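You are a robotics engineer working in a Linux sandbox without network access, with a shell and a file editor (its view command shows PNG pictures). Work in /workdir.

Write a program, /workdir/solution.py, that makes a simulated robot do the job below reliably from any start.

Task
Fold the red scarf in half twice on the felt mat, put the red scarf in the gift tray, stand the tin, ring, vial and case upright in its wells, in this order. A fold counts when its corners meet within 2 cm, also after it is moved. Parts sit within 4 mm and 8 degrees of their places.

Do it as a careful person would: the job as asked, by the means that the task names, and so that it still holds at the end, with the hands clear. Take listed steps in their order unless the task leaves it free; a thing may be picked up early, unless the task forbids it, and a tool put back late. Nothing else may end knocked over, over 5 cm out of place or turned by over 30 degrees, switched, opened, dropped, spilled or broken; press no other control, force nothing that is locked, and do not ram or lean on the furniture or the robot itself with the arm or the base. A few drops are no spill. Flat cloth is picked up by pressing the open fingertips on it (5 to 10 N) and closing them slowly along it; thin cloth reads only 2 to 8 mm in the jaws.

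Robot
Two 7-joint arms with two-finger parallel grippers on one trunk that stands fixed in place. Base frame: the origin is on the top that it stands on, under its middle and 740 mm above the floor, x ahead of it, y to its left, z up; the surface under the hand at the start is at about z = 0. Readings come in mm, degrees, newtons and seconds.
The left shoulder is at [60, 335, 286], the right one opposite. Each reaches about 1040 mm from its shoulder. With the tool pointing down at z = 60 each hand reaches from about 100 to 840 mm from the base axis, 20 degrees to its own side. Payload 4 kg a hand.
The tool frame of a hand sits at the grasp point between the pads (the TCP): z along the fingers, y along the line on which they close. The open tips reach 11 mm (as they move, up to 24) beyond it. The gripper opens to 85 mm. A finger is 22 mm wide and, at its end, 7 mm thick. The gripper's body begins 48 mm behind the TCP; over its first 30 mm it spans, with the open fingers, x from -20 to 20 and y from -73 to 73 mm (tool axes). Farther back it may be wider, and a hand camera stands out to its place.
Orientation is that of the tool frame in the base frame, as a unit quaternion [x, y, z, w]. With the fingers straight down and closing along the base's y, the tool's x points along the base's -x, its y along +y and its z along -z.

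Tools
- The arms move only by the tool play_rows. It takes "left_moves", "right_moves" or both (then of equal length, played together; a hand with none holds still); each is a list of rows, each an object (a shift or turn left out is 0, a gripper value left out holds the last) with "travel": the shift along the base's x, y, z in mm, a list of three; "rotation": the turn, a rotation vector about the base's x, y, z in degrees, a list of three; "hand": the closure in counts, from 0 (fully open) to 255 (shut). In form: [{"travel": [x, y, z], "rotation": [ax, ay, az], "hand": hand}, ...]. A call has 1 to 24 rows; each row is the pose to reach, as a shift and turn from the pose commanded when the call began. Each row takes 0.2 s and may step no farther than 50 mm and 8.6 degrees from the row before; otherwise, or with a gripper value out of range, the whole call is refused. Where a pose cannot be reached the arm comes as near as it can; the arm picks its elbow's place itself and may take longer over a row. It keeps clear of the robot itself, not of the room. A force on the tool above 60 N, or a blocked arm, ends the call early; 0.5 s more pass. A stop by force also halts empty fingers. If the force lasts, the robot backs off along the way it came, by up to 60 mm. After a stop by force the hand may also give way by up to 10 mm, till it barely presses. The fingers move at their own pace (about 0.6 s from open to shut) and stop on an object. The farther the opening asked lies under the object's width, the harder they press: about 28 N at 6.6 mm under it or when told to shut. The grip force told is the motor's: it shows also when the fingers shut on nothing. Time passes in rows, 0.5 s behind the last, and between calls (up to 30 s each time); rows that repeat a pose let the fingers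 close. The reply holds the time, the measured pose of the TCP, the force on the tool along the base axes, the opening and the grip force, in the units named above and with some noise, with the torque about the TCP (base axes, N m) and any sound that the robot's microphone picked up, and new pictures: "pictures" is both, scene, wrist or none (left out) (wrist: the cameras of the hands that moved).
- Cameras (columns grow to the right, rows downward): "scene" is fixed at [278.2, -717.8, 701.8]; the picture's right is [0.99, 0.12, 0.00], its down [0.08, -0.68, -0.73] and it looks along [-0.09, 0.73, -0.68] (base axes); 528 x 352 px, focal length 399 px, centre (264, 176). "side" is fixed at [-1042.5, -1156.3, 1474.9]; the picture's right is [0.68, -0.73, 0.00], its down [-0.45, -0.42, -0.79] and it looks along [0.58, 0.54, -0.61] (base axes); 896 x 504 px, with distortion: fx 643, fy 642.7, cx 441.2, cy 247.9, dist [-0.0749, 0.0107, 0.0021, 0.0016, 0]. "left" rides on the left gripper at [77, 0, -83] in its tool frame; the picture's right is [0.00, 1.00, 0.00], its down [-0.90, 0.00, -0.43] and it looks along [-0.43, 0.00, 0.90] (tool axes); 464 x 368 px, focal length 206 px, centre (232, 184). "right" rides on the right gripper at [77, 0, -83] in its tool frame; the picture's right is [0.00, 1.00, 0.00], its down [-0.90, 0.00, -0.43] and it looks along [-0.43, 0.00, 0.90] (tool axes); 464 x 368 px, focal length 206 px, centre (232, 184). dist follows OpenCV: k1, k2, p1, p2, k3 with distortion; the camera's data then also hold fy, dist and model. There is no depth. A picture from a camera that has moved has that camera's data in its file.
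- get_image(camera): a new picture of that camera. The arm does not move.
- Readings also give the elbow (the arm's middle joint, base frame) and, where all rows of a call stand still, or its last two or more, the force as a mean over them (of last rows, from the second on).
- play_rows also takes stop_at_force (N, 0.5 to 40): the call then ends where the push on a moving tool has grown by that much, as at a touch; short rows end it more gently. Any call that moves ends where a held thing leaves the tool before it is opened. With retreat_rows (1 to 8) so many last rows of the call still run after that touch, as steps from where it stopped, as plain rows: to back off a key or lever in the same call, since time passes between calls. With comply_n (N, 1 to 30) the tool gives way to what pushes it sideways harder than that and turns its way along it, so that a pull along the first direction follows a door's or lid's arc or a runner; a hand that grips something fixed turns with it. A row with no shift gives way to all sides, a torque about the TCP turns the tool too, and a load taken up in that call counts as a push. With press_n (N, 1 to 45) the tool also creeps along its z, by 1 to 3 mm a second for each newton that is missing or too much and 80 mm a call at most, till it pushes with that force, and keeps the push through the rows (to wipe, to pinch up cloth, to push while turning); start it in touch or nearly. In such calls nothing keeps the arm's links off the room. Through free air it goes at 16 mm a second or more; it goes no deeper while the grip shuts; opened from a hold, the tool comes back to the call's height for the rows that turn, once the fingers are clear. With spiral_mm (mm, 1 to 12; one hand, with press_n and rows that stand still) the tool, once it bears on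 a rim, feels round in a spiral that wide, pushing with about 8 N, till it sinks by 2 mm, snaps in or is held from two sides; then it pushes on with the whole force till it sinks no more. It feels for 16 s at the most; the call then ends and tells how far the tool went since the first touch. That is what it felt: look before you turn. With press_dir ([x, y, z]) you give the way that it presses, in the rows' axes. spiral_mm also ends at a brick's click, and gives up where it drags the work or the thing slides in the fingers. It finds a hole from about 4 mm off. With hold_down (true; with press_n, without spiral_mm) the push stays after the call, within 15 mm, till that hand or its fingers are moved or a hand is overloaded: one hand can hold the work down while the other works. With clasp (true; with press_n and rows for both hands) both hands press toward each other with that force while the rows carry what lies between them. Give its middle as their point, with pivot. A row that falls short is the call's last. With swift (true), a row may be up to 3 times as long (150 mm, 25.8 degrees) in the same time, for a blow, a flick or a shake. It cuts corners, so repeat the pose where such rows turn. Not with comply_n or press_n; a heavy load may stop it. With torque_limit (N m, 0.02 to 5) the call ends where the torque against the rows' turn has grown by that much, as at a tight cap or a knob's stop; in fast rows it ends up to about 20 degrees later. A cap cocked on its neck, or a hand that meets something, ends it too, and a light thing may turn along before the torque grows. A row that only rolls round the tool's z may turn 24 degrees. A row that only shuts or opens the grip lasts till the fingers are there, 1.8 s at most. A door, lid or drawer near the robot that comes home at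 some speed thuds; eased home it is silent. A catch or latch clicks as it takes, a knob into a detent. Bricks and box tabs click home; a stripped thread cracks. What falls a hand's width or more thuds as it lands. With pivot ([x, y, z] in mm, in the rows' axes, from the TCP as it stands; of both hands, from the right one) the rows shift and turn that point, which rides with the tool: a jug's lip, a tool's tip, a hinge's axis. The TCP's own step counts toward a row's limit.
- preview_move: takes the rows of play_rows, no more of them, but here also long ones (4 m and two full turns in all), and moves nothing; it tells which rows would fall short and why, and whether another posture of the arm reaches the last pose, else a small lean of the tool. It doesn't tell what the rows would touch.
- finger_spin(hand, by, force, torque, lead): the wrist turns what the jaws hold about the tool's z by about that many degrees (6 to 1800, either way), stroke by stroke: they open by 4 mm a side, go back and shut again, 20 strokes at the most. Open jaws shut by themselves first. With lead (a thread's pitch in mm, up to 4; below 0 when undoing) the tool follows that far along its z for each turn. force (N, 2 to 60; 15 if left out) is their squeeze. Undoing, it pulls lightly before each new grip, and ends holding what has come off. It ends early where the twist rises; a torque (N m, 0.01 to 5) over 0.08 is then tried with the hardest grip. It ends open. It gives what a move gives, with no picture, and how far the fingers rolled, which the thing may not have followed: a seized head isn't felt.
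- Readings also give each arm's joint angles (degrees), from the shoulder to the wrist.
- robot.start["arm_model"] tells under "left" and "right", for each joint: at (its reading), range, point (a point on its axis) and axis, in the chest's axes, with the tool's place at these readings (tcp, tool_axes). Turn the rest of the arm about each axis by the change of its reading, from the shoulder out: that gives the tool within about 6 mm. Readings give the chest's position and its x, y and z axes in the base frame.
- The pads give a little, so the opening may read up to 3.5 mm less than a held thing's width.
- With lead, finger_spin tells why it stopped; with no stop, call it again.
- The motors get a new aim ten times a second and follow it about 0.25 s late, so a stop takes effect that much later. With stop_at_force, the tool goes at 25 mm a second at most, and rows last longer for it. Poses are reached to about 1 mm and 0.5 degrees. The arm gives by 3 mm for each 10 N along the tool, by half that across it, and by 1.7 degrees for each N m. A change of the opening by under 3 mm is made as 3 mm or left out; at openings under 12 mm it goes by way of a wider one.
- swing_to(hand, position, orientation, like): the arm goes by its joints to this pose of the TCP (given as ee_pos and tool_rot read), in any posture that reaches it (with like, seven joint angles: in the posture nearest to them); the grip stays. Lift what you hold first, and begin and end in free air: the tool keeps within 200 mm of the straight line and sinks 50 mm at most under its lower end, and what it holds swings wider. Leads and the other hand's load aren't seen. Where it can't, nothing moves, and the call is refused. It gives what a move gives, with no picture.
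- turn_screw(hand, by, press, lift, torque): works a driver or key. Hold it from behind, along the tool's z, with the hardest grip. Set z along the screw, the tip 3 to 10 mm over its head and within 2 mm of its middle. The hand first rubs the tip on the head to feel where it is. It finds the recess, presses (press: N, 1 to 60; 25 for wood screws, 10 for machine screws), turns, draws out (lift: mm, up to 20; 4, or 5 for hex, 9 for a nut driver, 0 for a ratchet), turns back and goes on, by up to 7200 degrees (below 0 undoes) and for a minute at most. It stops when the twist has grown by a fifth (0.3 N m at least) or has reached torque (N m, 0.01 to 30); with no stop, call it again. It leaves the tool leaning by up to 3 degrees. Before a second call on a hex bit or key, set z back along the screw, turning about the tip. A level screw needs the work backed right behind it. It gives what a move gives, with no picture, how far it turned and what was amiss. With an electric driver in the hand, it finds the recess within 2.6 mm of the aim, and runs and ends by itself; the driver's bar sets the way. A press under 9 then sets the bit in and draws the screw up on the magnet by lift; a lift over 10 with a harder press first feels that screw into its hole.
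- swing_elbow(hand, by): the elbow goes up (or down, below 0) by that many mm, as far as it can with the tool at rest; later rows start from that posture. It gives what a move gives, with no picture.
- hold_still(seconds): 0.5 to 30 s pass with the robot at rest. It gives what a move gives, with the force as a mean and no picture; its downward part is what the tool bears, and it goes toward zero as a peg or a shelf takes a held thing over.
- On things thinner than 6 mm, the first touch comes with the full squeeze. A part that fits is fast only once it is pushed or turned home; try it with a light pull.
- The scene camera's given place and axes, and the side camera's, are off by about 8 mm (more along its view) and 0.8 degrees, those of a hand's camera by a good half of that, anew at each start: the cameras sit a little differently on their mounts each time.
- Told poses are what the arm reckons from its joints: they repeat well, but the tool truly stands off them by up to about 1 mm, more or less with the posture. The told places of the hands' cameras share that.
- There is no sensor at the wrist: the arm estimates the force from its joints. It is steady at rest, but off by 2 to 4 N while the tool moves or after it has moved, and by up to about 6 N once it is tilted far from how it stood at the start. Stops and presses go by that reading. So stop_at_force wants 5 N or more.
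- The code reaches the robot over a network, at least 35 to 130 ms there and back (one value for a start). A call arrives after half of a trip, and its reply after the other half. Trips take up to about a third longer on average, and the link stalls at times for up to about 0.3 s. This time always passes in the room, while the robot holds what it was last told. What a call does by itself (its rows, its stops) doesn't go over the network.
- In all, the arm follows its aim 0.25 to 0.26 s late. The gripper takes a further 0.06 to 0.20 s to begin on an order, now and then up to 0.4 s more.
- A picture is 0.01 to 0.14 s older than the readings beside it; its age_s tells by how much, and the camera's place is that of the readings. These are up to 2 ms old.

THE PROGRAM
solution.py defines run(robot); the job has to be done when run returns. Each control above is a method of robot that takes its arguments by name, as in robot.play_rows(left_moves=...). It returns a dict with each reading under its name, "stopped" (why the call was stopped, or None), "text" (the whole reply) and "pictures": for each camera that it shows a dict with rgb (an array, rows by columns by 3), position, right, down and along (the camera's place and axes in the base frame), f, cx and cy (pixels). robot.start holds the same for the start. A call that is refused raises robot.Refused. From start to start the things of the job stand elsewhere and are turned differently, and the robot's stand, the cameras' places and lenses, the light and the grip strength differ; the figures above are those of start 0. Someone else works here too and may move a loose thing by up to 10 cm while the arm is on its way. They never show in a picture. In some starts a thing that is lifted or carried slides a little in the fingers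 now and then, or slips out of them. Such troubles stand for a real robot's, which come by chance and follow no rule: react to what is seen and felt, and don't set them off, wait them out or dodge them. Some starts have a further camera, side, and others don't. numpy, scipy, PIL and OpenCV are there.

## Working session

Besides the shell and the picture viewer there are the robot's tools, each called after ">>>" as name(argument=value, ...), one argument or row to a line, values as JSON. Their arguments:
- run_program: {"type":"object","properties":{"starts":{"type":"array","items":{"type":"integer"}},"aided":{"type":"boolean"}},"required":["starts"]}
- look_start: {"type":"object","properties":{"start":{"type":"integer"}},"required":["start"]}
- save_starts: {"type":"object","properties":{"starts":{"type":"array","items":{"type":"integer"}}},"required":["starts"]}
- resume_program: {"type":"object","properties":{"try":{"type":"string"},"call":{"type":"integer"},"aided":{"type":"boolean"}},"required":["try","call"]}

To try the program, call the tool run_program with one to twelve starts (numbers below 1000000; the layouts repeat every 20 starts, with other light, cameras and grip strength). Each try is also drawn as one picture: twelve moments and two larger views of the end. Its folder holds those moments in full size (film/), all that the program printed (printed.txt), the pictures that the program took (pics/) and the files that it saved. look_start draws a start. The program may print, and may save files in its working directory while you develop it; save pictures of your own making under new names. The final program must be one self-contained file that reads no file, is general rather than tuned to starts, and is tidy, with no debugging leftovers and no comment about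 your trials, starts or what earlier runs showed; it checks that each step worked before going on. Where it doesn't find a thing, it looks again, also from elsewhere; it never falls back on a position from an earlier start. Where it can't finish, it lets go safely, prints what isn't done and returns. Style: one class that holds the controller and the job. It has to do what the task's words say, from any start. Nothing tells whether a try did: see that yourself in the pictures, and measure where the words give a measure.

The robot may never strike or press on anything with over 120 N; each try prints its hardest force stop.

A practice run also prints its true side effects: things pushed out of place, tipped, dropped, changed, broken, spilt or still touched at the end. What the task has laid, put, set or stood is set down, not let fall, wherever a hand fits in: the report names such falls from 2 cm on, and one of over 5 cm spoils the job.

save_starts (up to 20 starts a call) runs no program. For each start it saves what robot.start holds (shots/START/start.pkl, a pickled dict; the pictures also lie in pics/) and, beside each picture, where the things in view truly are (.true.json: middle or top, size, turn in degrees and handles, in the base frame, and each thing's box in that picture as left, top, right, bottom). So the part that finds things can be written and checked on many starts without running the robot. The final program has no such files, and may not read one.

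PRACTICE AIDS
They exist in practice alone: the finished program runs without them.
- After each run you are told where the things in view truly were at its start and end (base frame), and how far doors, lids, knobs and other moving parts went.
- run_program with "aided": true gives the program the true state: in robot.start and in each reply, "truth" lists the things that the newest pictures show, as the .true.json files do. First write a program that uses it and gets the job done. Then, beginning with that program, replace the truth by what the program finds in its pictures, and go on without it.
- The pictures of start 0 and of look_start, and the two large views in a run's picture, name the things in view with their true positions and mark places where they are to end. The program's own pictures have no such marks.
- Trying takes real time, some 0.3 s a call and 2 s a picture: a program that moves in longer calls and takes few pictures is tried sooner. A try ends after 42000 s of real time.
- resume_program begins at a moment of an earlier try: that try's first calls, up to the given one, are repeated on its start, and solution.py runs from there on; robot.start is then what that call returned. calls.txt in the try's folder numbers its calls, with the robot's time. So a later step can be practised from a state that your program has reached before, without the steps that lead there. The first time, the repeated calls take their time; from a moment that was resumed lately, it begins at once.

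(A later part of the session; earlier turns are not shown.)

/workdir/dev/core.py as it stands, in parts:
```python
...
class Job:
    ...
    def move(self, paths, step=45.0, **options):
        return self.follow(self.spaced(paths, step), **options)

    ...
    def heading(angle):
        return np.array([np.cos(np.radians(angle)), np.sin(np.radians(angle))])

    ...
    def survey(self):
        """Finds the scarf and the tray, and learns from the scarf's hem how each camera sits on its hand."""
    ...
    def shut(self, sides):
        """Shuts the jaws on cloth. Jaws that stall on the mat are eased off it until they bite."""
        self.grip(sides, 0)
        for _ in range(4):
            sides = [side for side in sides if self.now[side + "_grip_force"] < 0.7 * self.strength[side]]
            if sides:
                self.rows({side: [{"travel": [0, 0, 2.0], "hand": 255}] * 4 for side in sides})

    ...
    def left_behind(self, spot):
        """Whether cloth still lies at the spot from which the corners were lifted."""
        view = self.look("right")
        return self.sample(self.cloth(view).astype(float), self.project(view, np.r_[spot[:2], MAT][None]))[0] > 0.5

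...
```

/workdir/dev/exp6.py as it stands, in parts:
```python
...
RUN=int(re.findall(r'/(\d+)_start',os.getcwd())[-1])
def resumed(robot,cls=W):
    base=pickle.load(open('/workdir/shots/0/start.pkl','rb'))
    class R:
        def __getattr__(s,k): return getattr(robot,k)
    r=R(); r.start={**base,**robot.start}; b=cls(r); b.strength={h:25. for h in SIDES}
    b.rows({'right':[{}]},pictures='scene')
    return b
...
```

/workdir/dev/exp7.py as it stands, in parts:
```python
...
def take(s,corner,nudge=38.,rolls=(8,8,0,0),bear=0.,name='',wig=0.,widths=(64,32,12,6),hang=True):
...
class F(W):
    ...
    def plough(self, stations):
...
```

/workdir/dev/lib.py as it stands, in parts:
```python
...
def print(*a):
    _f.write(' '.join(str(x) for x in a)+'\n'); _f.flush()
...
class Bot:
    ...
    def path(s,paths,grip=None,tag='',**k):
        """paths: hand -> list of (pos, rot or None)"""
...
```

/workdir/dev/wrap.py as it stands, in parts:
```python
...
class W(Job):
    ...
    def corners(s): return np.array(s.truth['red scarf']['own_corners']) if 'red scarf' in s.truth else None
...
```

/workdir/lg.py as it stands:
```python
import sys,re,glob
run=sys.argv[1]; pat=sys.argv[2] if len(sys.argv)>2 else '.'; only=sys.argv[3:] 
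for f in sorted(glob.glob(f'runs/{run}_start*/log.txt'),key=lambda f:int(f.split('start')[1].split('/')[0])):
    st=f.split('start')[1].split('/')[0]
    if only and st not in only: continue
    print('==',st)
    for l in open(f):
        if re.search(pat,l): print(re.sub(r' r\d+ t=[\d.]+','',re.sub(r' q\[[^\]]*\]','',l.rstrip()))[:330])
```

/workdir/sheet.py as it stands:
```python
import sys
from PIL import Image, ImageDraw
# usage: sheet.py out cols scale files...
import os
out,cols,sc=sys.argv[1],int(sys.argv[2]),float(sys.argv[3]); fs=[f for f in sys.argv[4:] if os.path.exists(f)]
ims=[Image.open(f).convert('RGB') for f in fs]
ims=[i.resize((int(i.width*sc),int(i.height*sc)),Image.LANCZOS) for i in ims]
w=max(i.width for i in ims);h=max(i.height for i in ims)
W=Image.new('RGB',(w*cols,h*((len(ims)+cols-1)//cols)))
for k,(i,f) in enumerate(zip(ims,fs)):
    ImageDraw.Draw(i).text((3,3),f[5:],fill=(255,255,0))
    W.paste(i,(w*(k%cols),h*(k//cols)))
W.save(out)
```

View /workdir/runs/109_start41/film.png

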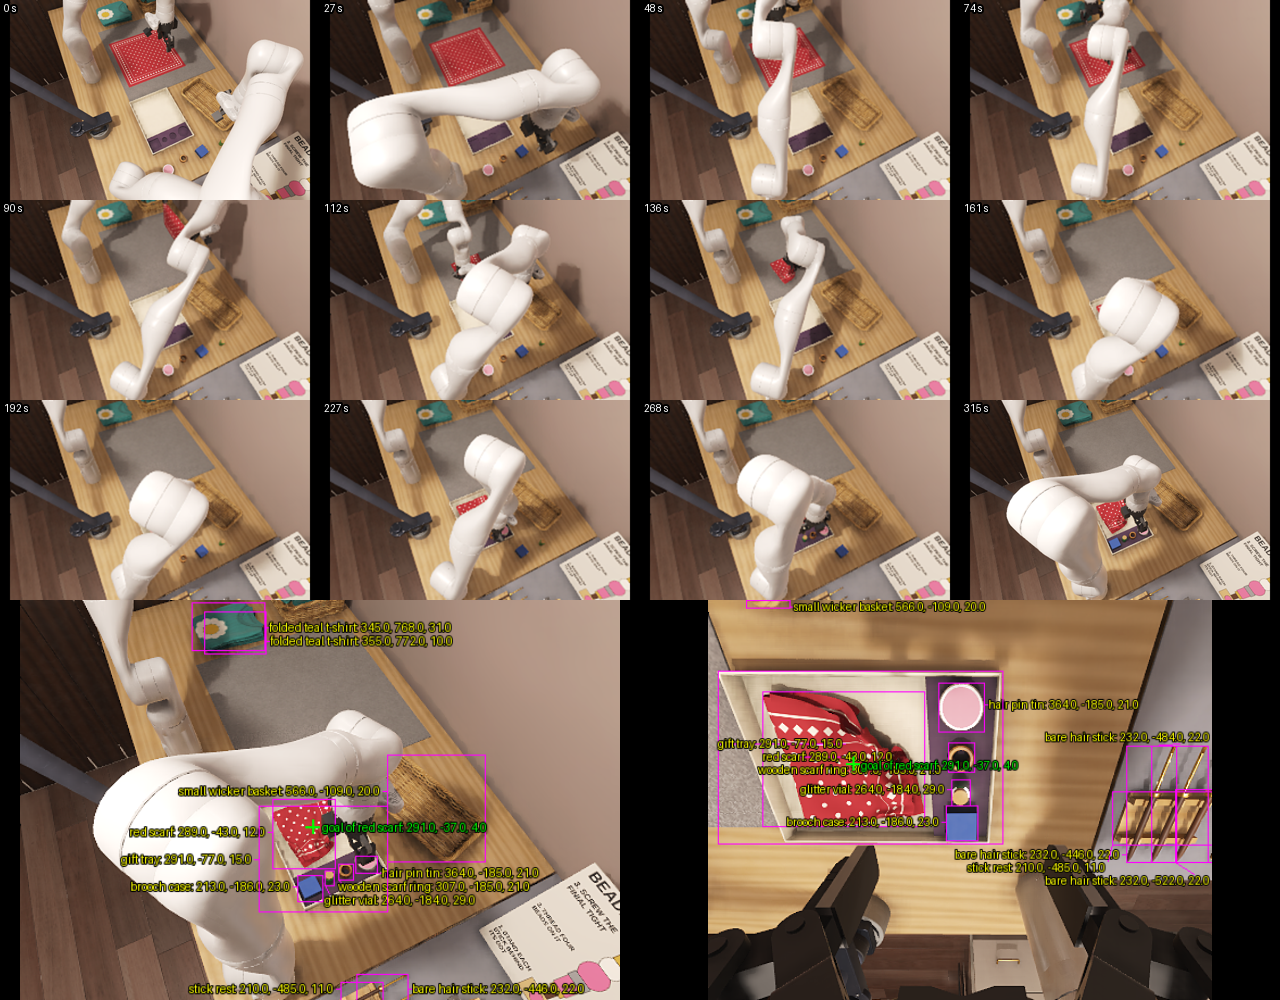

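```bash
cd /workdir; python3 - <<'E'
import glob,re
rows=[]
for f in sorted(glob.glob('runs/*/log.txt')):
    L=open(f).read().split('\n'); st=None; name=None; prev=None
    for l in L:
        m=re.match(r'R var ([\d.]+) ([\d.]+)',l)
        if m: st=float(m[2])
        if st is None:
            m=re.match(r'\[1 survey.* r\[.*?g(\d+)',l)
            if m: st=float(m[1])
        m=re.match(r'R plan (\w+)',l)
        if m: name=m[1]
        m=re.match(r'\[\d+ pick .* w([\d.]+) g(\d+)',l)
        if m:
            if prev is not None and prev<3 and int(m[2])>3: rows.append((name,st,float(m[1]),int(m[2]),'crack' in l,f.split('/')[1]))
            prev=int(m[2])
for n in ['case','tin','ring','vial']:
    print(n,' '.join(f"{r[1]:.0f}:{r[2]}/{r[3]}{'!' if r[4] else ''}" for r in sorted(set(r[:5] for r in rows if r[0]==n and r[1]))))
E
grep -l crack runs/*/log.txt
```

```text
case 15:43.3/20 16:43.2/22 18:43.2/21 19:42.9/22 22:43.1/26 22:42.9/23 23:43.2/26 23:43.2/27 23:42.4/25 24:42.5/30 24:41.2/28 24:43.2/30 25:40.8/20 25:43.2/30 27:40.4/28 27:42.8/32 27:40.8/28 28:40.8/21 29:42.0/21 29:42.8/36 30:41.6/23 30:41.6/30 30:42.0/22 32:43.2/30 33:43.2/32 33:41.6/34 34:42.8/32 34:43.2/32 34:41.3/34 35:40.0/24! 35:40.0/25 35:40.0/26 35:40.0/28 35:40.0/34! 35:40.4/25 35:40.4/26
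tin 15:50.0/21 16:49.6/22 18:49.7/22 19:49.1/24 22:49.6/26 22:50.0/26 22:49.3/22 23:49.2/26 23:49.1/27 23:49.6/23 23:49.9/28 24:49.9/32 24:49.2/33 24:49.3/24 25:49.6/34 25:49.6/31 27:49.9/35 27:49.6/35 27:49.5/35 28:49.1/34 28:50.0/38 28:49.7/35 29:49.6/35 29:49.1/37 30:50.0/38 30:49.7/34 32:49.6/32 33:49.7/32 33:49.6/40 34:49.2/33 34:49.9/42 35:49.2/42 35:49.2/44
ring 15:32.1/20 16:31.2/22 18:31.2/21 19:32.1/19 19:32.1/24 22:31.9/26 22:32.0/27 23:32.0/22 23:32.0/28 23:31.7/28 24:31.6/33 24:31.6/34 24:31.6/30 25:32.0/34 25:31.6/31 27:31.6/36 27:32.1/35 27:31.2/35 28:31.9/38 28:30.7/36 28:31.7/35 29:31.9/35 29:32.0/37 30:31.2/38 30:32.0/38 30:31.7/37 32:31.6/32 33:31.9/36 33:31.6/40 34:32.0/41 34:31.9/42 35:32.0/43 35:31.6/44
vial 15:22.8/21 16:22.8/18 18:22.8/22 19:22.4/24 22:22.4/26 22:22.7/22 23:22.8/26 23:22.8/23 23:22.9/28 24:22.9/26 24:22.8/33 24:22.8/30 25:22.4/34 25:22.8/30 27:22.8/36 27:22.4/36 27:22.8/35 28:22.3/35 29:22.7/35 29:22.8/37 30:22.8/38 30:22.8/37 32:22.8/32 33:22.3/32 33:22.8/40 34:22.8/41 34:22.3/42 35:22.8/42 35:22.8/44
runs/109_start41/log.txt
runs/109_start42/log.txt
```

```bash
cd /workdir; python3 lg.py 109 '.' 59 | awk '/R plan ring/{p=1} p' | grep -v 'study_wells\|search\|R seated' | sed 's/ S\[\[.*op0.[0-9]*//' | cut -c1-250 | head -60; python3 - <<'E'
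import glob,re,numpy as np
D={}
for f in glob.glob('runs/05[67]*/log.txt')+glob.glob('runs/109*/log.txt'):
    for l in open(f):
        m=re.match(r'R in_hand (\w+) seen \[.*,(.*)\] ([\d.]+) true \[(.*),(.*),(.*)\] tilt (\d+)',l)
        if m: D.setdefault(m[1],[]).append((float(m[3]),round(float(m[2])-float(m[6]),1),f.split('/')[1][4:].replace('start','')))
for n,v in D.items(): print(n,len(v),'low',sorted(v)[:8],'err',sorted(v,key=lambda x:-abs(x[1]))[:6])
E
```

```text
R plan ring [419,-670] [270,180,0]
[144 approach ] r[419.7,-670.4,142.8] F[-2,1,0] w48.1 g0
[145 approach ] r[419.8,-669.9,142.8] F[-1,1,0] w48.1 g0
R approach ring seen [-1.1,0.4,0.0] 0.98 true [-1.2,0.1,0.0] tilt 0
[146 approach ] r[418.1,-670.0,87.7] F[-2,3,1] w48.1 g0
[147 approach ] r[418.0,-669.9,88.2] F[-2,3,0] w48.1 g0
R approach ring seen [0.2,0.3,0.0] 1.0 true [-0.1,-0.3,0.0] tilt 0
[148 pick ] r[417.8,-669.0,83.6] F[-2,2,0] w48.1 g0
[149 pick ] r[418.3,-669.8,32.3] F[0,1,2] w48.1 g0
[150 pick ] r[418.2,-670.2,32.4] F[0,1,0] w31.9 g38
[151 pick ] r[418.2,-669.6,77.0] F[0,3,-1] w31.9 g38 ring[418,-669,58]y155t0
[152 in_hand ] r[418.4,-669.5,76.6] F[0,4,-1] w31.9 g38 ring[418,-669,57]y155t0
R in_hand ring seen [0.0,0.0,1.1] 0.8 true [-0.6,-0.3,-0.2] tilt 0
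[153 carry ] r[376.9,-637.0,77.6] F[1,1,1] w22.9 g0 stopped in row 4 (right hand): the held thing left the tool; the commanded pose is now the measured one
[154 set_down ] r[377.2,-637.1,77.8] F[1,1,1] w30.0 g0
[155 set_down ] r[377.0,-636.7,107.5] F[0,0,-1] w30.0 g0
R wells [242.3,-535.1,-0.0] tin+[0,1,0]t0 ring-[160,-133,36]t0
R plan ring [417,-616] [270,180,0]
[166 approach ] r[416.2,-615.9,141.9] F[-2,0,2] w48.1 g0
[167 approach ] r[416.7,-615.6,142.0] F[-2,0,1] w48.1 g0
R approach ring seen [-1.2,0.9,0.0] 0.98 true [1.1,-53.3,44.0] tilt 0
[168 approach ] r[416.3,-615.0,87.4] F[0,3,1] w48.1 g0
[169 approach ] r[415.8,-615.2,88.0] F[0,3,1] w48.1 g0
R approach ring seen [-0.2,-0.1,0.0] 0.96 true [2.2,-54.2,44.0] tilt 0
[170 pick ] r[415.6,-614.3,83.7] F[2,2,0] w48.1 g0
[171 pick ] r[416.5,-614.8,61.4] F[0,1,0] w48.3 g0 stopped in row 6 (right hand): the force on the tool changed by as much as was asked; the commanded pose now lies on the row's line, as far along as the tool got
[172 pick ] r[416.5,-614.9,61.4] F[0,1,0] w48.3 g0
R wells [242.6,-535.2,0.1] tin+[0,1,0]t0 ring-[160,-133,36]t0
R plan ring [416,-615] [270,180,0]
[178 approach ] r[251.9,-535.0,143.5] F[-1,0,-1] w85.3 g0
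[179 approach ] r[416.3,-614.6,142.2] F[0,1,2] w48.1 g0
[180 approach ] r[415.9,-614.6,142.1] F[-1,1,2] w48.1 g0
R approach ring seen [-0.1,-0.2,0.0] 0.94 true [2.4,-54.1,44.0] tilt 0
[181 approach ] r[415.6,-615.4,87.6] F[1,0,0] w48.1 g0
[182 approach ] r[415.5,-615.6,88.1] F[1,0,0] w48.1 g0
R approach ring seen [0.1,0.3,0.0] 0.97 true [2.6,-54.0,44.0] tilt 0
[183 pick ] r[415.2,-614.2,83.3] F[1,-1,-1] w48.1 g0
[184 pick ] r[416.0,-614.8,61.3] F[-1,2,2] w48.3 g0 stopped in row 6 (right hand): the force on the tool changed by as much as was asked; the commanded pose now lies on the row's line, as far along as the tool got
[185 pick ] r[415.9,-614.8,61.3] F[-1,2,2] w48.3 g0
R wells [242.3,-535.3,0.0] tin+[0,1,0]t0 ring-[160,-133,36]t0
R plan ring [416,-615] [270,180,0]
[191 approach ] r[253.1,-535.6,143.5] F[0,0,-2] w85.3 g0
[192 approach ] r[415.5,-614.4,142.2] F[0,2,1] w48.1 g0
[193 approach ] r[415.3,-614.4,142.5] F[0,2,1] w48.1 g0
R approach ring seen [0.3,0.0,0.0] 0.92 true [2.5,-54.3,44.0] tilt 0
[194 approach ] r[415.7,-614.4,88.0] F[1,2,0] w48.1 g0
[195 approach ] r[415.8,-614.6,87.8] F[0,2,-1] w48.1 g0
R approach ring seen [-0.2,-0.1,0.0] 0.98 true [2.1,-54.3,44.0] tilt 0
[196 pick ] r[415.2,-615.2,83.7] F[0,2,1] w48.1 g0
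[197 pick ] r[416.4,-614.1,60.9] F[0,4,2] w48.3 g0 stopped in row 6 (right hand): the force on the tool changed by as much as was asked; the commanded pose now lies on the row's line, as far along as the tool got
[198 pick ] r[415.4,-614.4,61.3] F[1,4,0] w48.3 g0
R wells [242.6,-535.3,0.0] tin+[0,1,0]t0 ring-[160,-133,36]t0
R plan ring [416,-615] [270,180,0]
[204 approach ] r[252.5,-534.9,142.4] F[0,3,-1] w85.3 g0
[205 approach ] r[416.1,-615.2,142.6] F[-1,2,-1] w48.1 g0
[206 approach ] r[415.8,-615.1,142.7] F[-1,2,0] w48.1 g0
R approach ring seen [-0.1,0.1,0.0] 0.96 true [2.4,-54.2,44.0] tilt 0
[207 approach ] r[415.5,-615.1,87.3] F[0,3,2] w48.1 g0
[208 approach ] r[415.4,-615.2,87.4] F[0,3,2] w48.1 g0
R approach ring seen [0.0,-0.2,0.0] 0.98 true [2.5,-54.3,44.0] tilt 0
tin 65 low [(0.39, 1.0, '4'), (0.41, 0.0, '6'), (0.42, 0.3, '5'), (0.42, 0.4, '10'), (0.43, -0.2, '11'), (0.44, 2.6, '15'), (0.46, -1.6, '14'), (0.49, 0.8, '12')] err [(0.44, 2.6, '15'), (0.46, -1.6, '14'), (0.74, -1.4, '49'), (0.64, -1.3, '42'), (1.0, 1.1, '24'), (0.79, -1.1, '54')]
ring 61 low [(0.59, -0.8, '56'), (0.59, -0.3, '11'), (0.65, 0.9, '9'), (0.66, -0.2, '55'), (0.68, -0.4, '42'), (0.68, 0.4, '41'), (0.68, 0.5, '26'), (0.7, -0.6, '24')] err [(0.87, 2.0, '33'), (0.76, 1.8, '33'), (0.86, 1.7, '35'), (0.75, 1.4, '3'), (0.7, 1.3, '35'), (0.8, 1.3, '59')]
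vial 58 low [(0.65, 0.3, '5'), (0.68, 0.3, '36'), (0.68, 0.6, '3'), (0.69, -2.3, '24'), (0.69, -1.2, '49'), (0.69, 0.3, '58'), (0.7, -0.7, '24'), (0.71, 0.4, '14')] err [(0.69, -2.3, '24'), (0.82, -2.1, '26'), (0.83, -2.1, '9'), (0.74, -2.1, '49'), (0.77, -2.0, '31'), (0.76, -1.9, '56')]
case 67 low [(0.38, -8.7, '42'), (0.38, -5.3, '42'), (0.39, -5.9, '42'), (0.39, -5.6, '42'), (0.39, -4.9, '42'), (0.4, -6.3, '42'), (0.41, -4.8, '42'), (0.41, -4.8, '42')] err [(0.38, -8.7, '42'), (0.4, -6.3, '42'), (0.39, -5.9, '42'), (0.42, -5.6, '42'), (0.39, -5.6, '42'), (0.38, -5.3, '42')]
```

```bash
cd /workdir; python3 sheet.py /tmp/s.png 3 1 runs/109_start59/v169*right.png runs/109_start42/v154*right.png runs/109_start41/v154*right.png runs/109_start42/v149*right.png $(ls runs/109_start56/v*in_hand*.png | tail -1) $(ls runs/109_start52/v*right.png | tail -1); python3 lg.py 109 'in_hand case' | grep -v '^==' | awk '{printf "%s ",$6}'
```

```text
0.44 0.42 0.39 0.4 0.42 0.42 0.38 0.38 0.41 0.41 0.39 0.41 0.39 0.56 0.49 0.77 0.68 0.55 0.43 0.48 0.47 0.62 0.57 0.71 0.51 0.83 0.82 
```

View /tmp/s.png

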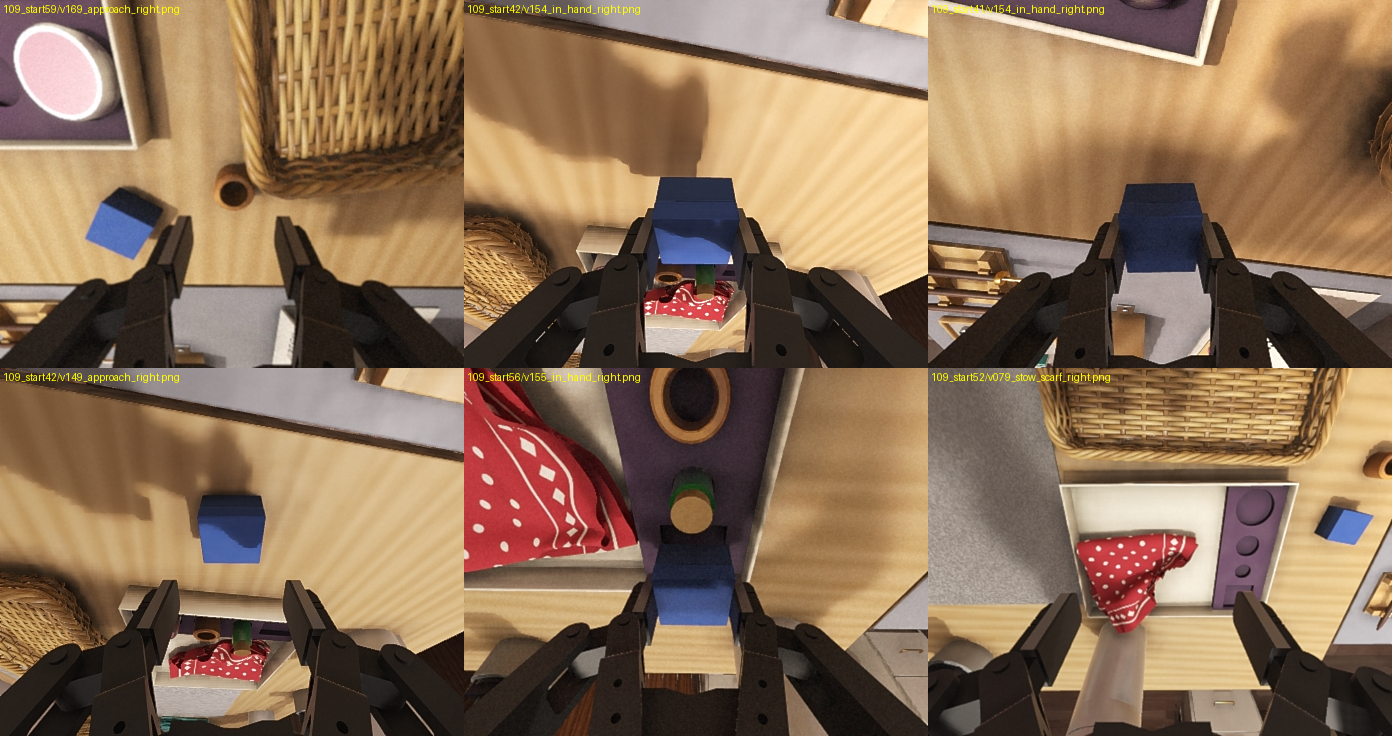

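```bash
cd /workdir; for r in 109 057 055; do echo $r; for f in runs/${r}_start*/log.txt; do s=${f#*start}; s=${s%/*}; echo "$s $(grep -m1 '^R plough' $f | cut -c10-) | $(grep -m1 '^R lifted' $f | sed 's/.*lifted \(.\).* z /\1 /; s/ max.*//') $(grep -m1 -B1 '^R plough' $f | head -1 | grep -o 'r\[[^]]*\] F[^]]*\] w[0-9.]*' | sed 's/r\[[^,]*,[^,]*,/z/') $(grep -m1 'plough \]' $f | cut -d' ' -f1)"; done; done
```

```text
109
41 [[-3,4],[3,11],[1,9],[-12,-5]] z [10,5,6,11] max 23 top 42 op 0.19 | 0 [58,53,54,59] z28.3] F[-4,1,15] w6.0 [53
42 [[0,7],[1,7],[2,9],[-4,2]] z [12,5,7,5] max 9 top 38 op 0.21 | 0 [62,55,56,55] z28.4] F[-3,0,16] w4.8 [52
44 [[6,5],[6,3],[1,0],[-8,-10]] z [6,3,4,4] max 21 top 38 op 0.21 | 1 [62,3,60,60] z28.1] F[1,-2,17] w10.6 [54
46 [[6,9],[-13,-10],[-8,-6],[-3,-1]] z [10,5,5,5] max 27 top 34 op 0.2 | 0 [62,57,57,58] z28.6] F[-1,0,21] w10.3 [52
49 [[5,5],[6,4],[1,1],[-1,-2]] z [6,3,4,5] max 9 top 43 op 0.21 | 0 [54,49,51,52] z27.6] F[0,0,16] w12.0 [53
51 [[9,5],[3,-5],[-3,-7],[4,0]] z [12,3,5,9] max 18 top 39 op 0.2 | 1 [60,3,54,58] z28.4] F[6,-3,11] w6.7 [53
52 [[2,1],[7,5],[5,4],[-1,-2]] z [7,3,4,8] max 12 top 34 op 0.22 | 1 [54,4,50,55] z27.9] F[-2,-1,17] w14.3 [53
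54 [[2,4],[4,4],[-2,1],[1,3]] z [7,3,7,7] max 8 top 50 op 0.19 | 0 [54,49,54,54] z28.5] F[-3,-1,18] w6.0 [53
55 [[4,3],[6,6],[0,-1],[4,4]] z [8,4,5,7] max 9 top 42 op 0.19 | 0 [55,50,52,54] z28.9] F[1,-2,14] w6.0 [53
56 [[2,4],[1,3],[1,3],[1,3]] z [6,4,6,6] max 2 top 48 op 0.2 | 0 [50,48,50,50] z28.8] F[-3,1,16] w9.7 [53
58 [[15,18],[-6,-4],[-4,-1],[14,19]] z [38,5,7,24] max 45 top 55 op 0.16 | 0 [79,47,49,66] z28.6] F[3,0,14] w5.2 [62
59 [[16,11],[6,2],[0,-4],[8,4]] z [39,4,3,20] max 42 top 46 op 0.2 | 0 [102,57,57,74] z28.3] F[-5,2,19] w22.5 [53
057
22 [[7,5],[5,3],[3,0],[-7,-10]] z [5,4,5,8] max 21 top 48 op 0.2 | 0 [53,53,53,56] z28.8] F[3,-1,13] w5.4 [53
24 [[3,1],[7,5],[10,8],[-6,-8]] z [10,5,6,19] max 26 top 41 op 0.2 | 0 [58,53,54,67] z28.4] F[1,-3,13] w6.4 [52
26 [[5,4],[5,4],[4,3],[-6,-8]] z [9,4,7,8] max 17 top 45 op 0.2 | 0 [59,54,57,58] z28.5] F[4,-4,10] w5.2 [53
29 [[8,3],[10,5],[9,4],[-7,-11]] z [9,6,6,11] max 24 top 43 op 0.21 | 0 [60,56,57,62] z28.7] F[3,-4,12] w5.6 [53
31 [[11,7],[26,-13],[10,7],[-9,-19]] z [5,3,6,5] max 36 top 36 op 0.22 | 1 [56,3,56,57] z28.5] F[4,-5,13] w5.3 [53
32 [[3,1],[10,-1],[5,3],[-12,-18]] z [6,3,5,14] max 30 top 41 op 0.21 | 0 [55,50,53,63] z28.5] F[6,-4,14] w5.6 [53
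33 [[3,2],[5,4],[2,2],[-3,-4]] z [7,5,5,6] max 11 top 46 op 0.2 | 0 [64,62,62,64] z27.7] F[3,-4,12] w4.1 [52
34 [[7,2],[8,0],[4,-1],[-10,-22]] z [5,3,6,5] max 29 top 41 op 0.2 | 0 [52,48,53,53] z28.9] F[3,-3,13] w6.8 [53
35 [[1,-1],[7,3],[6,3],[-7,-9]] z [5,4,5,4] max 18 top 41 op 0.2 | 0 [55,54,55,55] z28.7] F[2,-3,13] w6.4 [53
36 [[5,5],[-1,-1],[1,1],[2,2]] z [7,5,6,5] max 9 top 47 op 0.19 | 0 [53,51,52,51] z28.5] F[3,-2,14] w6.0 [53
38 [[8,4],[2,-5],[4,-1],[-7,-11]] z [15,3,4,5] max 23 top 42 op 0.19 | 0 [67,51,56,57] z28.4] F[5,-3,13] w6.8 [52
39 [[3,4],[6,8],[-1,0],[1,2]] z [7,5,5,5] max 11 top 45 op 0.19 | 0 [57,55,55,56] z28.8] F[4,-2,12] w5.3 [53
055
1 [[4,2],[-1,-3],[6,4],[-5,-8]] z [6,5,5,5] max 16 top 42 op 0.19 | 0 [58,57,57,57] z27.5] F[2,-3,11] w7.7 [62
100 [[6,0],[1,-7],[3,-4],[-4,-10]] z [8,4,4,5] max 14 top 43 op 0.2 | 0 [55,49,52,52] z27.7] F[4,-5,13] w6.1 [53
180 [[3,-2],[8,3],[4,-1],[4,-1]] z [8,6,5,8] max 7 top 46 op 0.19 | 0 [54,51,51,54] z28.4] F[4,-2,14] w7.6 [53
260 [[12,8],[5,1],[6,-19],[-2,-6]] z [6,5,3,7] max 28 top 40 op 0.19 | 0 [59,58,55,60] z28.4] F[4,0,12] w9.2 [62
3 [[6,2],[5,1],[3,-1],[1,-3]] z [7,5,5,10] max 8 top 44 op 0.19 | 0 [59,57,58,62] z28.4] F[2,-4,12] w6.4 [53
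300 [[7,2],[8,3],[8,4],[-5,-9]] z [7,5,6,7] max 18 top 43 op 0.2 | 0 [58,56,56,58] z28.5] F[6,-4,13] w7.6 [54
480 [[7,4],[7,3],[5,1],[-5,-8]] z [6,6,6,7] max 17 top 47 op 0.19 | 0 [55,55,55,57] z28.8] F[3,-3,11] w6.0 [53
500 [[4,0],[1,-2],[2,-2],[4,0]] z [5,4,5,4] max 4 top 43 op 0.19 | 0 [49,49,49,49] z28.5] F[6,-5,14] w5.9 [53
540 [[1,3],[3,5],[-1,1],[1,3]] z [8,6,6,7] max 6 top 50 op 0.19 | 0 [56,54,55,56] z28.7] F[4,1,15] w6.9 [55
560 [[4,0],[23,-17],[2,-1],[4,0]] z [6,3,4,5] max 26 top 45 op 0.2 | 1 [57,3,55,56] z28.9] F[4,-4,13] w5.5 [53
580 [[6,4],[1,-1],[-3,-6],[0,-2]] z [6,4,5,6] max 13 top 44 op 0.19 | 0 [52,50,50,52] z28.8] F[4,-4,12] w6.8 [52
600 [[9,7],[-3,-5],[-2,-3],[-10,-11]] z [17,5,6,8] max 28 top 45 op 0.19 | 0 [64,53,53,56] z29.0] F[4,-2,13] w5.3 [53
```

```bash
cd /workdir; cat > solution.py <<'E'
import sys; sys.path.insert(0,'/workdir/dev')
from exp7 import *
REL={31:(2,13),560:(-2,3),44:(0,7),49:(1,7),51:(1,9),52:(-3,1)}
def run(robot):
    s=resumed(robot,F); take(s,s.corners()[0,:2]-REL[START],name=f'{START} old46',nudge=46,hang=False)
E
```

```text
(no output)
```

>>> resume_program(
  try="109_start44",
  call=53,
  aided=true,
)

```text
start 44: the program ran to its end; ended at 137 s after 8 calls; force stops 0; side effects: neckerchief is still touched; picture: runs/110_start44/film.png
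truly, at the start (base frame, mm): red scarf middle [400.0, 53.0, 3.0], its own corners [[220.0, 233.0, 3.0], [220.0, -127.0, 3.0], [580.0, -127.0, 3.0], [580.0, 233.0, 3.0]], 100% lying open; felt mat top [460.0, 73.0, 3.0], turned 90.0 degrees; gift tray top [292.0, -338.0, 4.0], turned 90.0 degrees; hair pin tin middle [565.0, -610.0, 13.0], turned 148.0 degrees; wooden scarf ring middle [143.0, -638.0, 13.0], turned 179.0 degrees; glitter vial middle [202.0, -559.0, 21.0], turned -104.0 degrees; brooch case middle [487.0, -625.0, 15.0], turned 161.0 degrees; bare hair stick middle [232.0, -747.0, 22.0], turned -90.0 degrees; small wicker basket middle [498.0, -391.0, 20.0], turned -91.0 degrees; bare hair stick middle [232.0, -785.0, 22.0], turned -90.0 degrees; gift tray middle [292.0, -378.0, 15.0], turned -90.0 degrees; stick rest middle [210.0, -785.0, 11.0], turned -90.0 degrees; bare hair stick middle [232.0, -823.0, 22.0], turned -90.0 degrees; hair stick pattern card middle [619.0, -945.0, 133.0], turned -90.0 degrees; pearl bead middle [260.0, -930.0, 11.0], turned -90.0 degrees
truly, at the end (base frame, mm): red scarf middle [356.0, 32.0, 28.0], its own corners [[365.0, 41.0, 61.0], [414.0, -16.0, 4.0], [358.0, 34.0, 55.0], [350.0, 26.0, 57.0]], 21% lying open; felt mat top [460.0, 73.0, 3.0], turned 90.0 degrees; gift tray top [292.0, -338.0, 4.0], turned 90.0 degrees; hair pin tin middle [565.0, -610.0, 13.0], turned 148.0 degrees; wooden scarf ring middle [143.0, -638.0, 13.0], turned 179.0 degrees; glitter vial middle [202.0, -559.0, 21.0], turned -104.0 degrees; brooch case middle [487.0, -625.0, 15.0], turned 161.0 degrees; folded teal t-shirt middle [345.0, 468.0, 31.0], turned -89.0 degrees; folded teal t-shirt middle [355.0, 472.0, 10.0], turned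 -91.0 degrees
```

>>> resume_program(
  try="109_start49",
  call=52,
  aided=true,
)

```text
start 49: the program ran to its end; ended at 137 s after 9 calls; force stops 0; side effects: neckerchief is still touched; picture: runs/111_start49/film.png
truly, at the start (base frame, mm): red scarf middle [350.0, -97.0, 3.0], its own corners [[170.0, 83.0, 3.0], [170.0, -277.0, 3.0], [530.0, -277.0, 3.0], [530.0, 83.0, 3.0]], 100% lying open; felt mat top [410.0, -77.0, 3.0], turned 90.0 degrees; gift tray top [242.0, -487.0, 4.0], turned 90.0 degrees; hair pin tin middle [11.0, -748.0, 13.0], turned 102.0 degrees; wooden scarf ring middle [230.0, -786.0, 13.0], turned 177.0 degrees; glitter vial middle [86.0, -677.0, 21.0], turned -39.0 degrees; brooch case middle [464.0, -746.0, 15.0], turned -91.0 degrees; small wicker basket middle [462.0, -536.0, 20.0], turned -96.0 degrees; gift tray middle [242.0, -527.0, 15.0], turned -90.0 degrees
truly, at the end (base frame, mm): red scarf middle [355.0, -51.0, 29.0], its own corners [[362.0, -44.0, 59.0], [408.0, -95.0, 3.0], [356.0, -50.0, 56.0], [354.0, -52.0, 56.0]], 20% lying open; felt mat top [410.0, -77.0, 3.0], turned 90.0 degrees; gift tray top [242.0, -487.0, 4.0], turned 90.0 degrees; hair pin tin middle [11.0, -748.0, 13.0], turned 102.0 degrees; wooden scarf ring middle [230.0, -786.0, 13.0], turned 177.0 degrees; glitter vial middle [86.0, -677.0, 21.0], turned -39.0 degrees; brooch case middle [464.0, -746.0, 15.0], turned -91.0 degrees; folded teal t-shirt middle [295.0, 318.0, 31.0], turned -89.0 degrees; folded teal t-shirt middle [305.0, 322.0, 10.0], turned -91.0 degrees; teal t-shirt middle [598.0, 402.0, 40.0], its own corners (two of the hem, then the upper outer ends) [[519.0, 397.0, 9.0], [591.0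, 406.0, 9.0], [647.0, 304.0, 9.0], [543.0, 479.0, 9.0]], the middle of its top edge [682.0, 380.0, 13.0], 20% lying open; wicker basket middle [595.0, 393.0, 45.0], turned -90.0 degrees
```

>>> resume_program(
  try="109_start51",
  call=52,
  aided=true,
)

```text
start 51: the program ran to its end; ended at 132 s after 9 calls; force stops 0; side effects: neckerchief is still touched; picture: runs/112_start51/film.png
truly, at the start (base frame, mm): red scarf middle [400.0, 53.0, 3.0], its own corners [[220.0, 233.0, 3.0], [220.0, -127.0, 3.0], [580.0, -127.0, 3.0], [580.0, 233.0, 3.0]], 100% lying open; felt mat top [460.0, 73.0, 3.0], turned 90.0 degrees; gift tray top [292.0, -337.0, 4.0], turned 90.0 degrees; hair pin tin middle [389.0, -616.0, 13.0], turned -72.0 degrees; wooden scarf ring middle [167.0, -580.0, 13.0], turned 93.0 degrees; glitter vial middle [100.0, -637.0, 21.0], turned 35.0 degrees; brooch case middle [513.0, -626.0, 15.0], turned 39.0 degrees; bare hair stick middle [232.0, -822.0, 22.0], turned -90.0 degrees; bare hair stick middle [232.0, -784.0, 22.0], turned -90.0 degrees; bare hair stick middle [232.0, -746.0, 22.0], turned -90.0 degrees; stick rest middle [210.0, -785.0, 11.0], turned -90.0 degrees; spacer bead middle [160.0, -930.0, 8.0], turned -90.0 degrees; pearl bead middle [210.0, -930.0, 11.0], turned -90.0 degrees; pearl bead middle [260.0, -930.0, 11.0], turned -90.0 degrees; bead tray middle [210.0, -1030.0, 5.0], turned -90.0 degrees
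truly, at the end (base frame, mm): red scarf middle [352.0, 34.0, 31.0], its own corners [[359.0, 38.0, 59.0], [412.0, -22.0, 3.0], [351.0, 29.0, 54.0], [357.0, 37.0, 57.0]], 20% lying open; felt mat top [460.0, 73.0, 3.0], turned 90.0 degrees; gift tray top [292.0, -337.0, 4.0], turned 90.0 degrees; hair pin tin middle [389.0, -616.0, 13.0], turned -72.0 degrees; wooden scarf ring middle [167.0, -580.0, 13.0], turned 93.0 degrees; glitter vial middle [100.0, -637.0, 21.0], turned 35.0 degrees; brooch case middle [513.0, -626.0, 15.0], turned 39.0 degrees; folded teal t-shirt middle [345.0, 468.0, 31.0], turned -89.0 degrees; folded teal t-shirt middle [355.0, 472.0, 10.0], turned -91.0 degrees
```

>>> resume_program(
  try="109_start52",
  call=52,
  aided=true,
)

```text
start 52: the program ran to its end; ended at 130 s after 8 calls; force stops 0; side effects: neckerchief is still touched; picture: runs/113_start52/film.png
truly, at the start (base frame, mm): red scarf middle [350.0, 3.0, 3.0], its own corners [[170.0, 183.0, 3.0], [170.0, -177.0, 3.0], [530.0, -177.0, 3.0], [530.0, 183.0, 3.0]], 100% lying open; felt mat top [410.0, 23.0, 3.0], turned 90.0 degrees; gift tray top [242.0, -388.0, 4.0], turned 90.0 degrees; hair pin tin middle [75.0, -614.0, 13.0], turned 163.0 degrees; wooden scarf ring middle [369.0, -690.0, 13.0], turned 30.0 degrees; glitter vial middle [468.0, -695.0, 21.0], turned -77.0 degrees; brooch case middle [290.0, -664.0, 15.0], turned -11.0 degrees; bare hair stick middle [182.0, -797.0, 22.0], turned -90.0 degrees; bare hair stick middle [182.0, -835.0, 22.0], turned -90.0 degrees; bare hair stick middle [182.0, -873.0, 22.0], turned -90.0 degrees; stick rest middle [160.0, -835.0, 11.0], turned -90.0 degrees; pearl bead middle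 [210.0, -980.0, 11.0], turned -90.0 degrees; pearl bead middle [160.0, -980.0, 11.0], turned -90.0 degrees; spacer bead middle [110.0, -980.0, 8.0], turned -90.0 degrees; bead tray middle [160.0, -1080.0, 5.0], turned -90.0 degrees; gift tray middle [242.0, -428.0, 15.0], turned -90.0 degrees
truly, at the end (base frame, mm): red scarf middle [353.0, 35.0, 32.0], its own corners [[357.0, 31.0, 54.0], [362.0, 36.0, 53.0], [361.0, 35.0, 53.0], [356.0, 30.0, 54.0]], 14% lying open; felt mat top [410.0, 23.0, 3.0], turned 90.0 degrees; gift tray top [242.0, -388.0, 4.0], turned 90.0 degrees; hair pin tin middle [75.0, -614.0, 13.0], turned 163.0 degrees; wooden scarf ring middle [369.0, -690.0, 13.0], turned 30.0 degrees; glitter vial middle [468.0, -695.0, 21.0], turned -77.0 degrees; brooch case middle [290.0, -664.0, 15.0], turned -11.0 degrees; folded teal t-shirt middle [295.0, 418.0, 31.0], turned -89.0 degrees; folded teal t-shirt middle [305.0, 422.0, 10.0], turned -91.0 degrees; teal t-shirt middle [598.0, 502.0, 40.0], its own corners (two of the hem, then the upper outer ends) [[519.0, 497.0, 9.0], [591.0, 506.0, 9.0], [647.0, 403.0, 9.0], [543.0, 579.0, 9.0]], the middle of its top edge [682.0, 479.0, 13.0], 20% lying open; wicker basket middle [595.0, 492.0, 45.0], turned -90.0 degrees
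```

```bash
cd /workdir; for r in 110 111 112 113; do for f in runs/${r}_start*/log.txt; do grep '^R' $f; done; done
```

```text
R 44 old46
R plough [[8,5],[9,-3],[1,-2],[-7,-11]] z [12,3,7,9] max 22 top 45 op 0.2
R lifted 1 w2.3 [[-7,20],[42,-37],[-14,13],[-22,5]] z [61,4,55,57] max 94 top 92 op 0.21
R 49 old46
R plough [[7,4],[8,-2],[1,-1],[-1,-3]] z [8,3,5,5] max 11 top 45 op 0.2
R lifted 1 w2.4 [[-8,16],[38,-35],[-14,10],[-16,8]] z [59,3,56,56] max 89 top 96 op 0.2
R 51 old46
R plough [[6,4],[5,-10],[-3,-5],[4,3]] z [8,3,4,7] max 15 top 49 op 0.19
R lifted 1 w2.4 [[-11,18],[42,-42],[-19,8],[-13,16]] z [59,3,54,57] max 98 top 98 op 0.2
R 52 old46
R plough [[0,0],[4,6],[4,5],[-2,-1]] z [7,5,5,6] max 9 top 42 op 0.2
R lifted 0 w2.5 [[-2,-2],[3,3],[2,2],[-3,-3]] z [54,53,53,54] max 9 top 89 op 0.14
```

```bash
cd /workdir; cat >> dev/exp7.py <<'E'
REL={31:(2,13),560:(-2,3),44:(0,7),49:(1,7),51:(1,9),52:(-3,1)}
def take2(s,table,name='',hang=False):
    """table rows: run of the outer finger from the corner, width, roll[, lateral, bearing]"""
    corner=s.corners()[0,:2]-REL[START]; inward=s.heading(135); side=s.heading(225)
    st=[(*(corner+r[0]*inward+(r[3] if len(r)>3 else 0)*side),135.+(r[4] if len(r)>4 else 0),r[1],r[2]) for r in table]
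    log('R',START,name); s.plough(st); s.shut(['right']); spot=s.pos('right')
    s.move({'right':[spot+np.r_[inward*run,up] for run,up in ((3,15),(20,40),(55,55))]},step=15.)
    s.left_behind(spot)
def pin(w,h=2.): return np.degrees(np.arcsin(h/(w+7)))
E
cat > solution.py <<'E'
import sys; sys.path.insert(0,'/workdir/dev')
from exp7 import *
A=[(-6,64,8),(25,64,8),(25,64,pin(64)),(41,48,pin(48)),(57,32,pin(32)),(77,12,pin(12)),(83,6,0)]
B=[(-4,84,pin(84)),(16,64,pin(64)),(32,48,pin(48)),(48,32,pin(32)),(68,12,pin(12)),(74,6,0)]
def run(robot):
    s=resumed(robot,F); s.force=20.; take2(s,A if RUN%2 else B,'A' if RUN%2 else 'B')
E
```

```text
(no output)
```

>>> resume_program(
  try="109_start49",
  call=52,
  aided=true,
)

```text
start 49: the program ran to its end; ended at 140 s after 11 calls; force stops 0; side effects: neckerchief is still touched; picture: runs/114_start49/film.png
truly, at the start (base frame, mm): red scarf middle [350.0, -97.0, 3.0], its own corners [[170.0, 83.0, 3.0], [170.0, -277.0, 3.0], [530.0, -277.0, 3.0], [530.0, 83.0, 3.0]], 100% lying open; felt mat top [410.0, -77.0, 3.0], turned 90.0 degrees; gift tray top [242.0, -487.0, 4.0], turned 90.0 degrees; hair pin tin middle [11.0, -748.0, 13.0], turned 102.0 degrees; wooden scarf ring middle [230.0, -786.0, 13.0], turned 177.0 degrees; glitter vial middle [86.0, -677.0, 21.0], turned -39.0 degrees; brooch case middle [464.0, -746.0, 15.0], turned -91.0 degrees; small wicker basket middle [462.0, -536.0, 20.0], turned -96.0 degrees; gift tray middle [242.0, -527.0, 15.0], turned -90.0 degrees
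truly, at the end (base frame, mm): red scarf middle [369.0, -64.0, 23.0], its own corners [[383.0, -65.0, 56.0], [427.0, -115.0, 7.0], [378.0, -70.0, 55.0], [375.0, -73.0, 55.0]], 22% lying open; felt mat top [410.0, -77.0, 3.0], turned 90.0 degrees; gift tray top [242.0, -487.0, 4.0], turned 90.0 degrees; hair pin tin middle [11.0, -748.0, 13.0], turned 102.0 degrees; wooden scarf ring middle [230.0, -786.0, 13.0], turned 177.0 degrees; glitter vial middle [86.0, -677.0, 21.0], turned -39.0 degrees; brooch case middle [464.0, -746.0, 15.0], turned -91.0 degrees; folded teal t-shirt middle [295.0, 318.0, 31.0], turned -89.0 degrees; folded teal t-shirt middle [305.0, 322.0, 10.0], turned -91.0 degrees; teal t-shirt middle [598.0, 402.0, 40.0], its own corners (two of the hem, then the upper outer ends) [[519.0, 397.0, 9.0], [591.0, 406.0, 9.0], [647.0, 304.0, 9.0], [543.0, 479.0, 9.0]], the middle of its top edge [682.0, 380.0, 13.0], 20% lying open; wicker basket middle [595.0, 393.0, 45.0], turned -90.0 degrees
```

>>> resume_program(
  try="109_start49",
  call=52,
  aided=true,
)

```text
start 49: the program ran to its end; ended at 132 s after 8 calls; force stops 0; side effects: neckerchief is still touched; picture: runs/115_start49/film.png
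truly, at the start (base frame, mm): red scarf middle [350.0, -97.0, 3.0], its own corners [[170.0, 83.0, 3.0], [170.0, -277.0, 3.0], [530.0, -277.0, 3.0], [530.0, 83.0, 3.0]], 100% lying open; felt mat top [410.0, -77.0, 3.0], turned 90.0 degrees; gift tray top [242.0, -487.0, 4.0], turned 90.0 degrees; hair pin tin middle [11.0, -748.0, 13.0], turned 102.0 degrees; wooden scarf ring middle [230.0, -786.0, 13.0], turned 177.0 degrees; glitter vial middle [86.0, -677.0, 21.0], turned -39.0 degrees; brooch case middle [464.0, -746.0, 15.0], turned -91.0 degrees; small wicker basket middle [462.0, -536.0, 20.0], turned -96.0 degrees; gift tray middle [242.0, -527.0, 15.0], turned -90.0 degrees
truly, at the end (base frame, mm): red scarf middle [361.0, -55.0, 25.0], its own corners [[373.0, -63.0, 56.0], [379.0, -67.0, 47.0], [371.0, -65.0, 50.0], [369.0, -68.0, 56.0]], 17% lying open; felt mat top [410.0, -77.0, 3.0], turned 90.0 degrees; gift tray top [242.0, -487.0, 4.0], turned 90.0 degrees; hair pin tin middle [11.0, -748.0, 13.0], turned 102.0 degrees; wooden scarf ring middle [230.0, -786.0, 13.0], turned 177.0 degrees; glitter vial middle [86.0, -677.0, 21.0], turned -39.0 degrees; brooch case middle [464.0, -746.0, 15.0], turned -91.0 degrees; folded teal t-shirt middle [295.0, 318.0, 31.0], turned -89.0 degrees; folded teal t-shirt middle [305.0, 322.0, 10.0], turned -91.0 degrees; teal t-shirt middle [598.0, 402.0, 40.0], its own corners (two of the hem, then the upper outer ends) [[519.0, 397.0, 9.0], [591.0, 406.0, 9.0], [647.0, 304.0, 9.0], [543.0, 479.0, 9.0]], the middle of its top edge [682.0, 380.0, 13.0], 20% lying open; wicker basket middle [595.0, 393.0, 45.0], turned -90.0 degrees
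```

>>> resume_program(
  try="109_start51",
  call=52,
  aided=true,
)

```text
start 51: the program ran to its end; ended at 133 s after 10 calls; force stops 0; side effects: neckerchief is still touched; picture: runs/116_start51/film.png
truly, at the start (base frame, mm): red scarf middle [400.0, 53.0, 3.0], its own corners [[220.0, 233.0, 3.0], [220.0, -127.0, 3.0], [580.0, -127.0, 3.0], [580.0, 233.0, 3.0]], 100% lying open; felt mat top [460.0, 73.0, 3.0], turned 90.0 degrees; gift tray top [292.0, -337.0, 4.0], turned 90.0 degrees; hair pin tin middle [389.0, -616.0, 13.0], turned -72.0 degrees; wooden scarf ring middle [167.0, -580.0, 13.0], turned 93.0 degrees; glitter vial middle [100.0, -637.0, 21.0], turned 35.0 degrees; brooch case middle [513.0, -626.0, 15.0], turned 39.0 degrees; bare hair stick middle [232.0, -822.0, 22.0], turned -90.0 degrees; bare hair stick middle [232.0, -784.0, 22.0], turned -90.0 degrees; bare hair stick middle [232.0, -746.0, 22.0], turned -90.0 degrees; stick rest middle [210.0, -785.0, 11.0], turned -90.0 degrees; spacer bead middle [160.0, -930.0, 8.0], turned -90.0 degrees; pearl bead middle [210.0, -930.0, 11.0], turned -90.0 degrees; pearl bead middle [260.0, -930.0, 11.0], turned -90.0 degrees; bead tray middle [210.0, -1030.0, 5.0], turned -90.0 degrees
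truly, at the end (base frame, mm): red scarf middle [367.0, 18.0, 23.0], its own corners [[383.0, 21.0, 66.0], [419.0, -33.0, 10.0], [371.0, 9.0, 53.0], [377.0, 14.0, 54.0]], 22% lying open; felt mat top [460.0, 73.0, 3.0], turned 90.0 degrees; gift tray top [292.0, -337.0, 4.0], turned 90.0 degrees; hair pin tin middle [389.0, -616.0, 13.0], turned -72.0 degrees; wooden scarf ring middle [167.0, -580.0, 13.0], turned 93.0 degrees; glitter vial middle [100.0, -637.0, 21.0], turned 35.0 degrees; brooch case middle [513.0, -626.0, 15.0], turned 39.0 degrees; folded teal t-shirt middle [345.0, 468.0, 31.0], turned -89.0 degrees; folded teal t-shirt middle [355.0, 472.0, 10.0], turned -91.0 degrees; small wicker basket middle [522.0, -391.0, 20.0], turned -99.0 degrees; gift tray middle [292.0, -377.0, 15.0], turned -90.0 degrees
```

>>> resume_program(
  try="109_start51",
  call=52,
  aided=true,
)

```text
start 51: the program ran to its end; ended at 136 s after 11 calls; force stops 0; side effects: neckerchief is still touched; picture: runs/117_start51/film.png
truly, at the start (base frame, mm): red scarf middle [400.0, 53.0, 3.0], its own corners [[220.0, 233.0, 3.0], [220.0, -127.0, 3.0], [580.0, -127.0, 3.0], [580.0, 233.0, 3.0]], 100% lying open; felt mat top [460.0, 73.0, 3.0], turned 90.0 degrees; gift tray top [292.0, -337.0, 4.0], turned 90.0 degrees; hair pin tin middle [389.0, -616.0, 13.0], turned -72.0 degrees; wooden scarf ring middle [167.0, -580.0, 13.0], turned 93.0 degrees; glitter vial middle [100.0, -637.0, 21.0], turned 35.0 degrees; brooch case middle [513.0, -626.0, 15.0], turned 39.0 degrees; bare hair stick middle [232.0, -822.0, 22.0], turned -90.0 degrees; bare hair stick middle [232.0, -784.0, 22.0], turned -90.0 degrees; bare hair stick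 middle [232.0, -746.0, 22.0], turned -90.0 degrees; stick rest middle [210.0, -785.0, 11.0], turned -90.0 degrees; spacer bead middle [160.0, -930.0, 8.0], turned -90.0 degrees; pearl bead middle [210.0, -930.0, 11.0], turned -90.0 degrees; pearl bead middle [260.0, -930.0, 11.0], turned -90.0 degrees; bead tray middle [210.0, -1030.0, 5.0], turned -90.0 degrees
truly, at the end (base frame, mm): red scarf middle [360.0, 24.0, 24.0], its own corners [[375.0, 24.0, 58.0], [415.0, -30.0, 6.0], [364.0, 14.0, 55.0], [370.0, 20.0, 57.0]], 21% lying open; felt mat top [460.0, 73.0, 3.0], turned 90.0 degrees; gift tray top [292.0, -337.0, 4.0], turned 90.0 degrees; hair pin tin middle [389.0, -616.0, 13.0], turned -72.0 degrees; wooden scarf ring middle [167.0, -580.0, 13.0], turned 93.0 degrees; glitter vial middle [100.0, -637.0, 21.0], turned 35.0 degrees; brooch case middle [513.0, -626.0, 15.0], turned 39.0 degrees; folded teal t-shirt middle [345.0, 468.0, 31.0], turned -89.0 degrees; folded teal t-shirt middle [355.0, 472.0, 10.0], turned -91.0 degrees; gift tray middle [292.0, -377.0, 15.0], turned -90.0 degrees; small wicker basket middle [522.0, -391.0, 20.0], turned -99.0 degrees
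```

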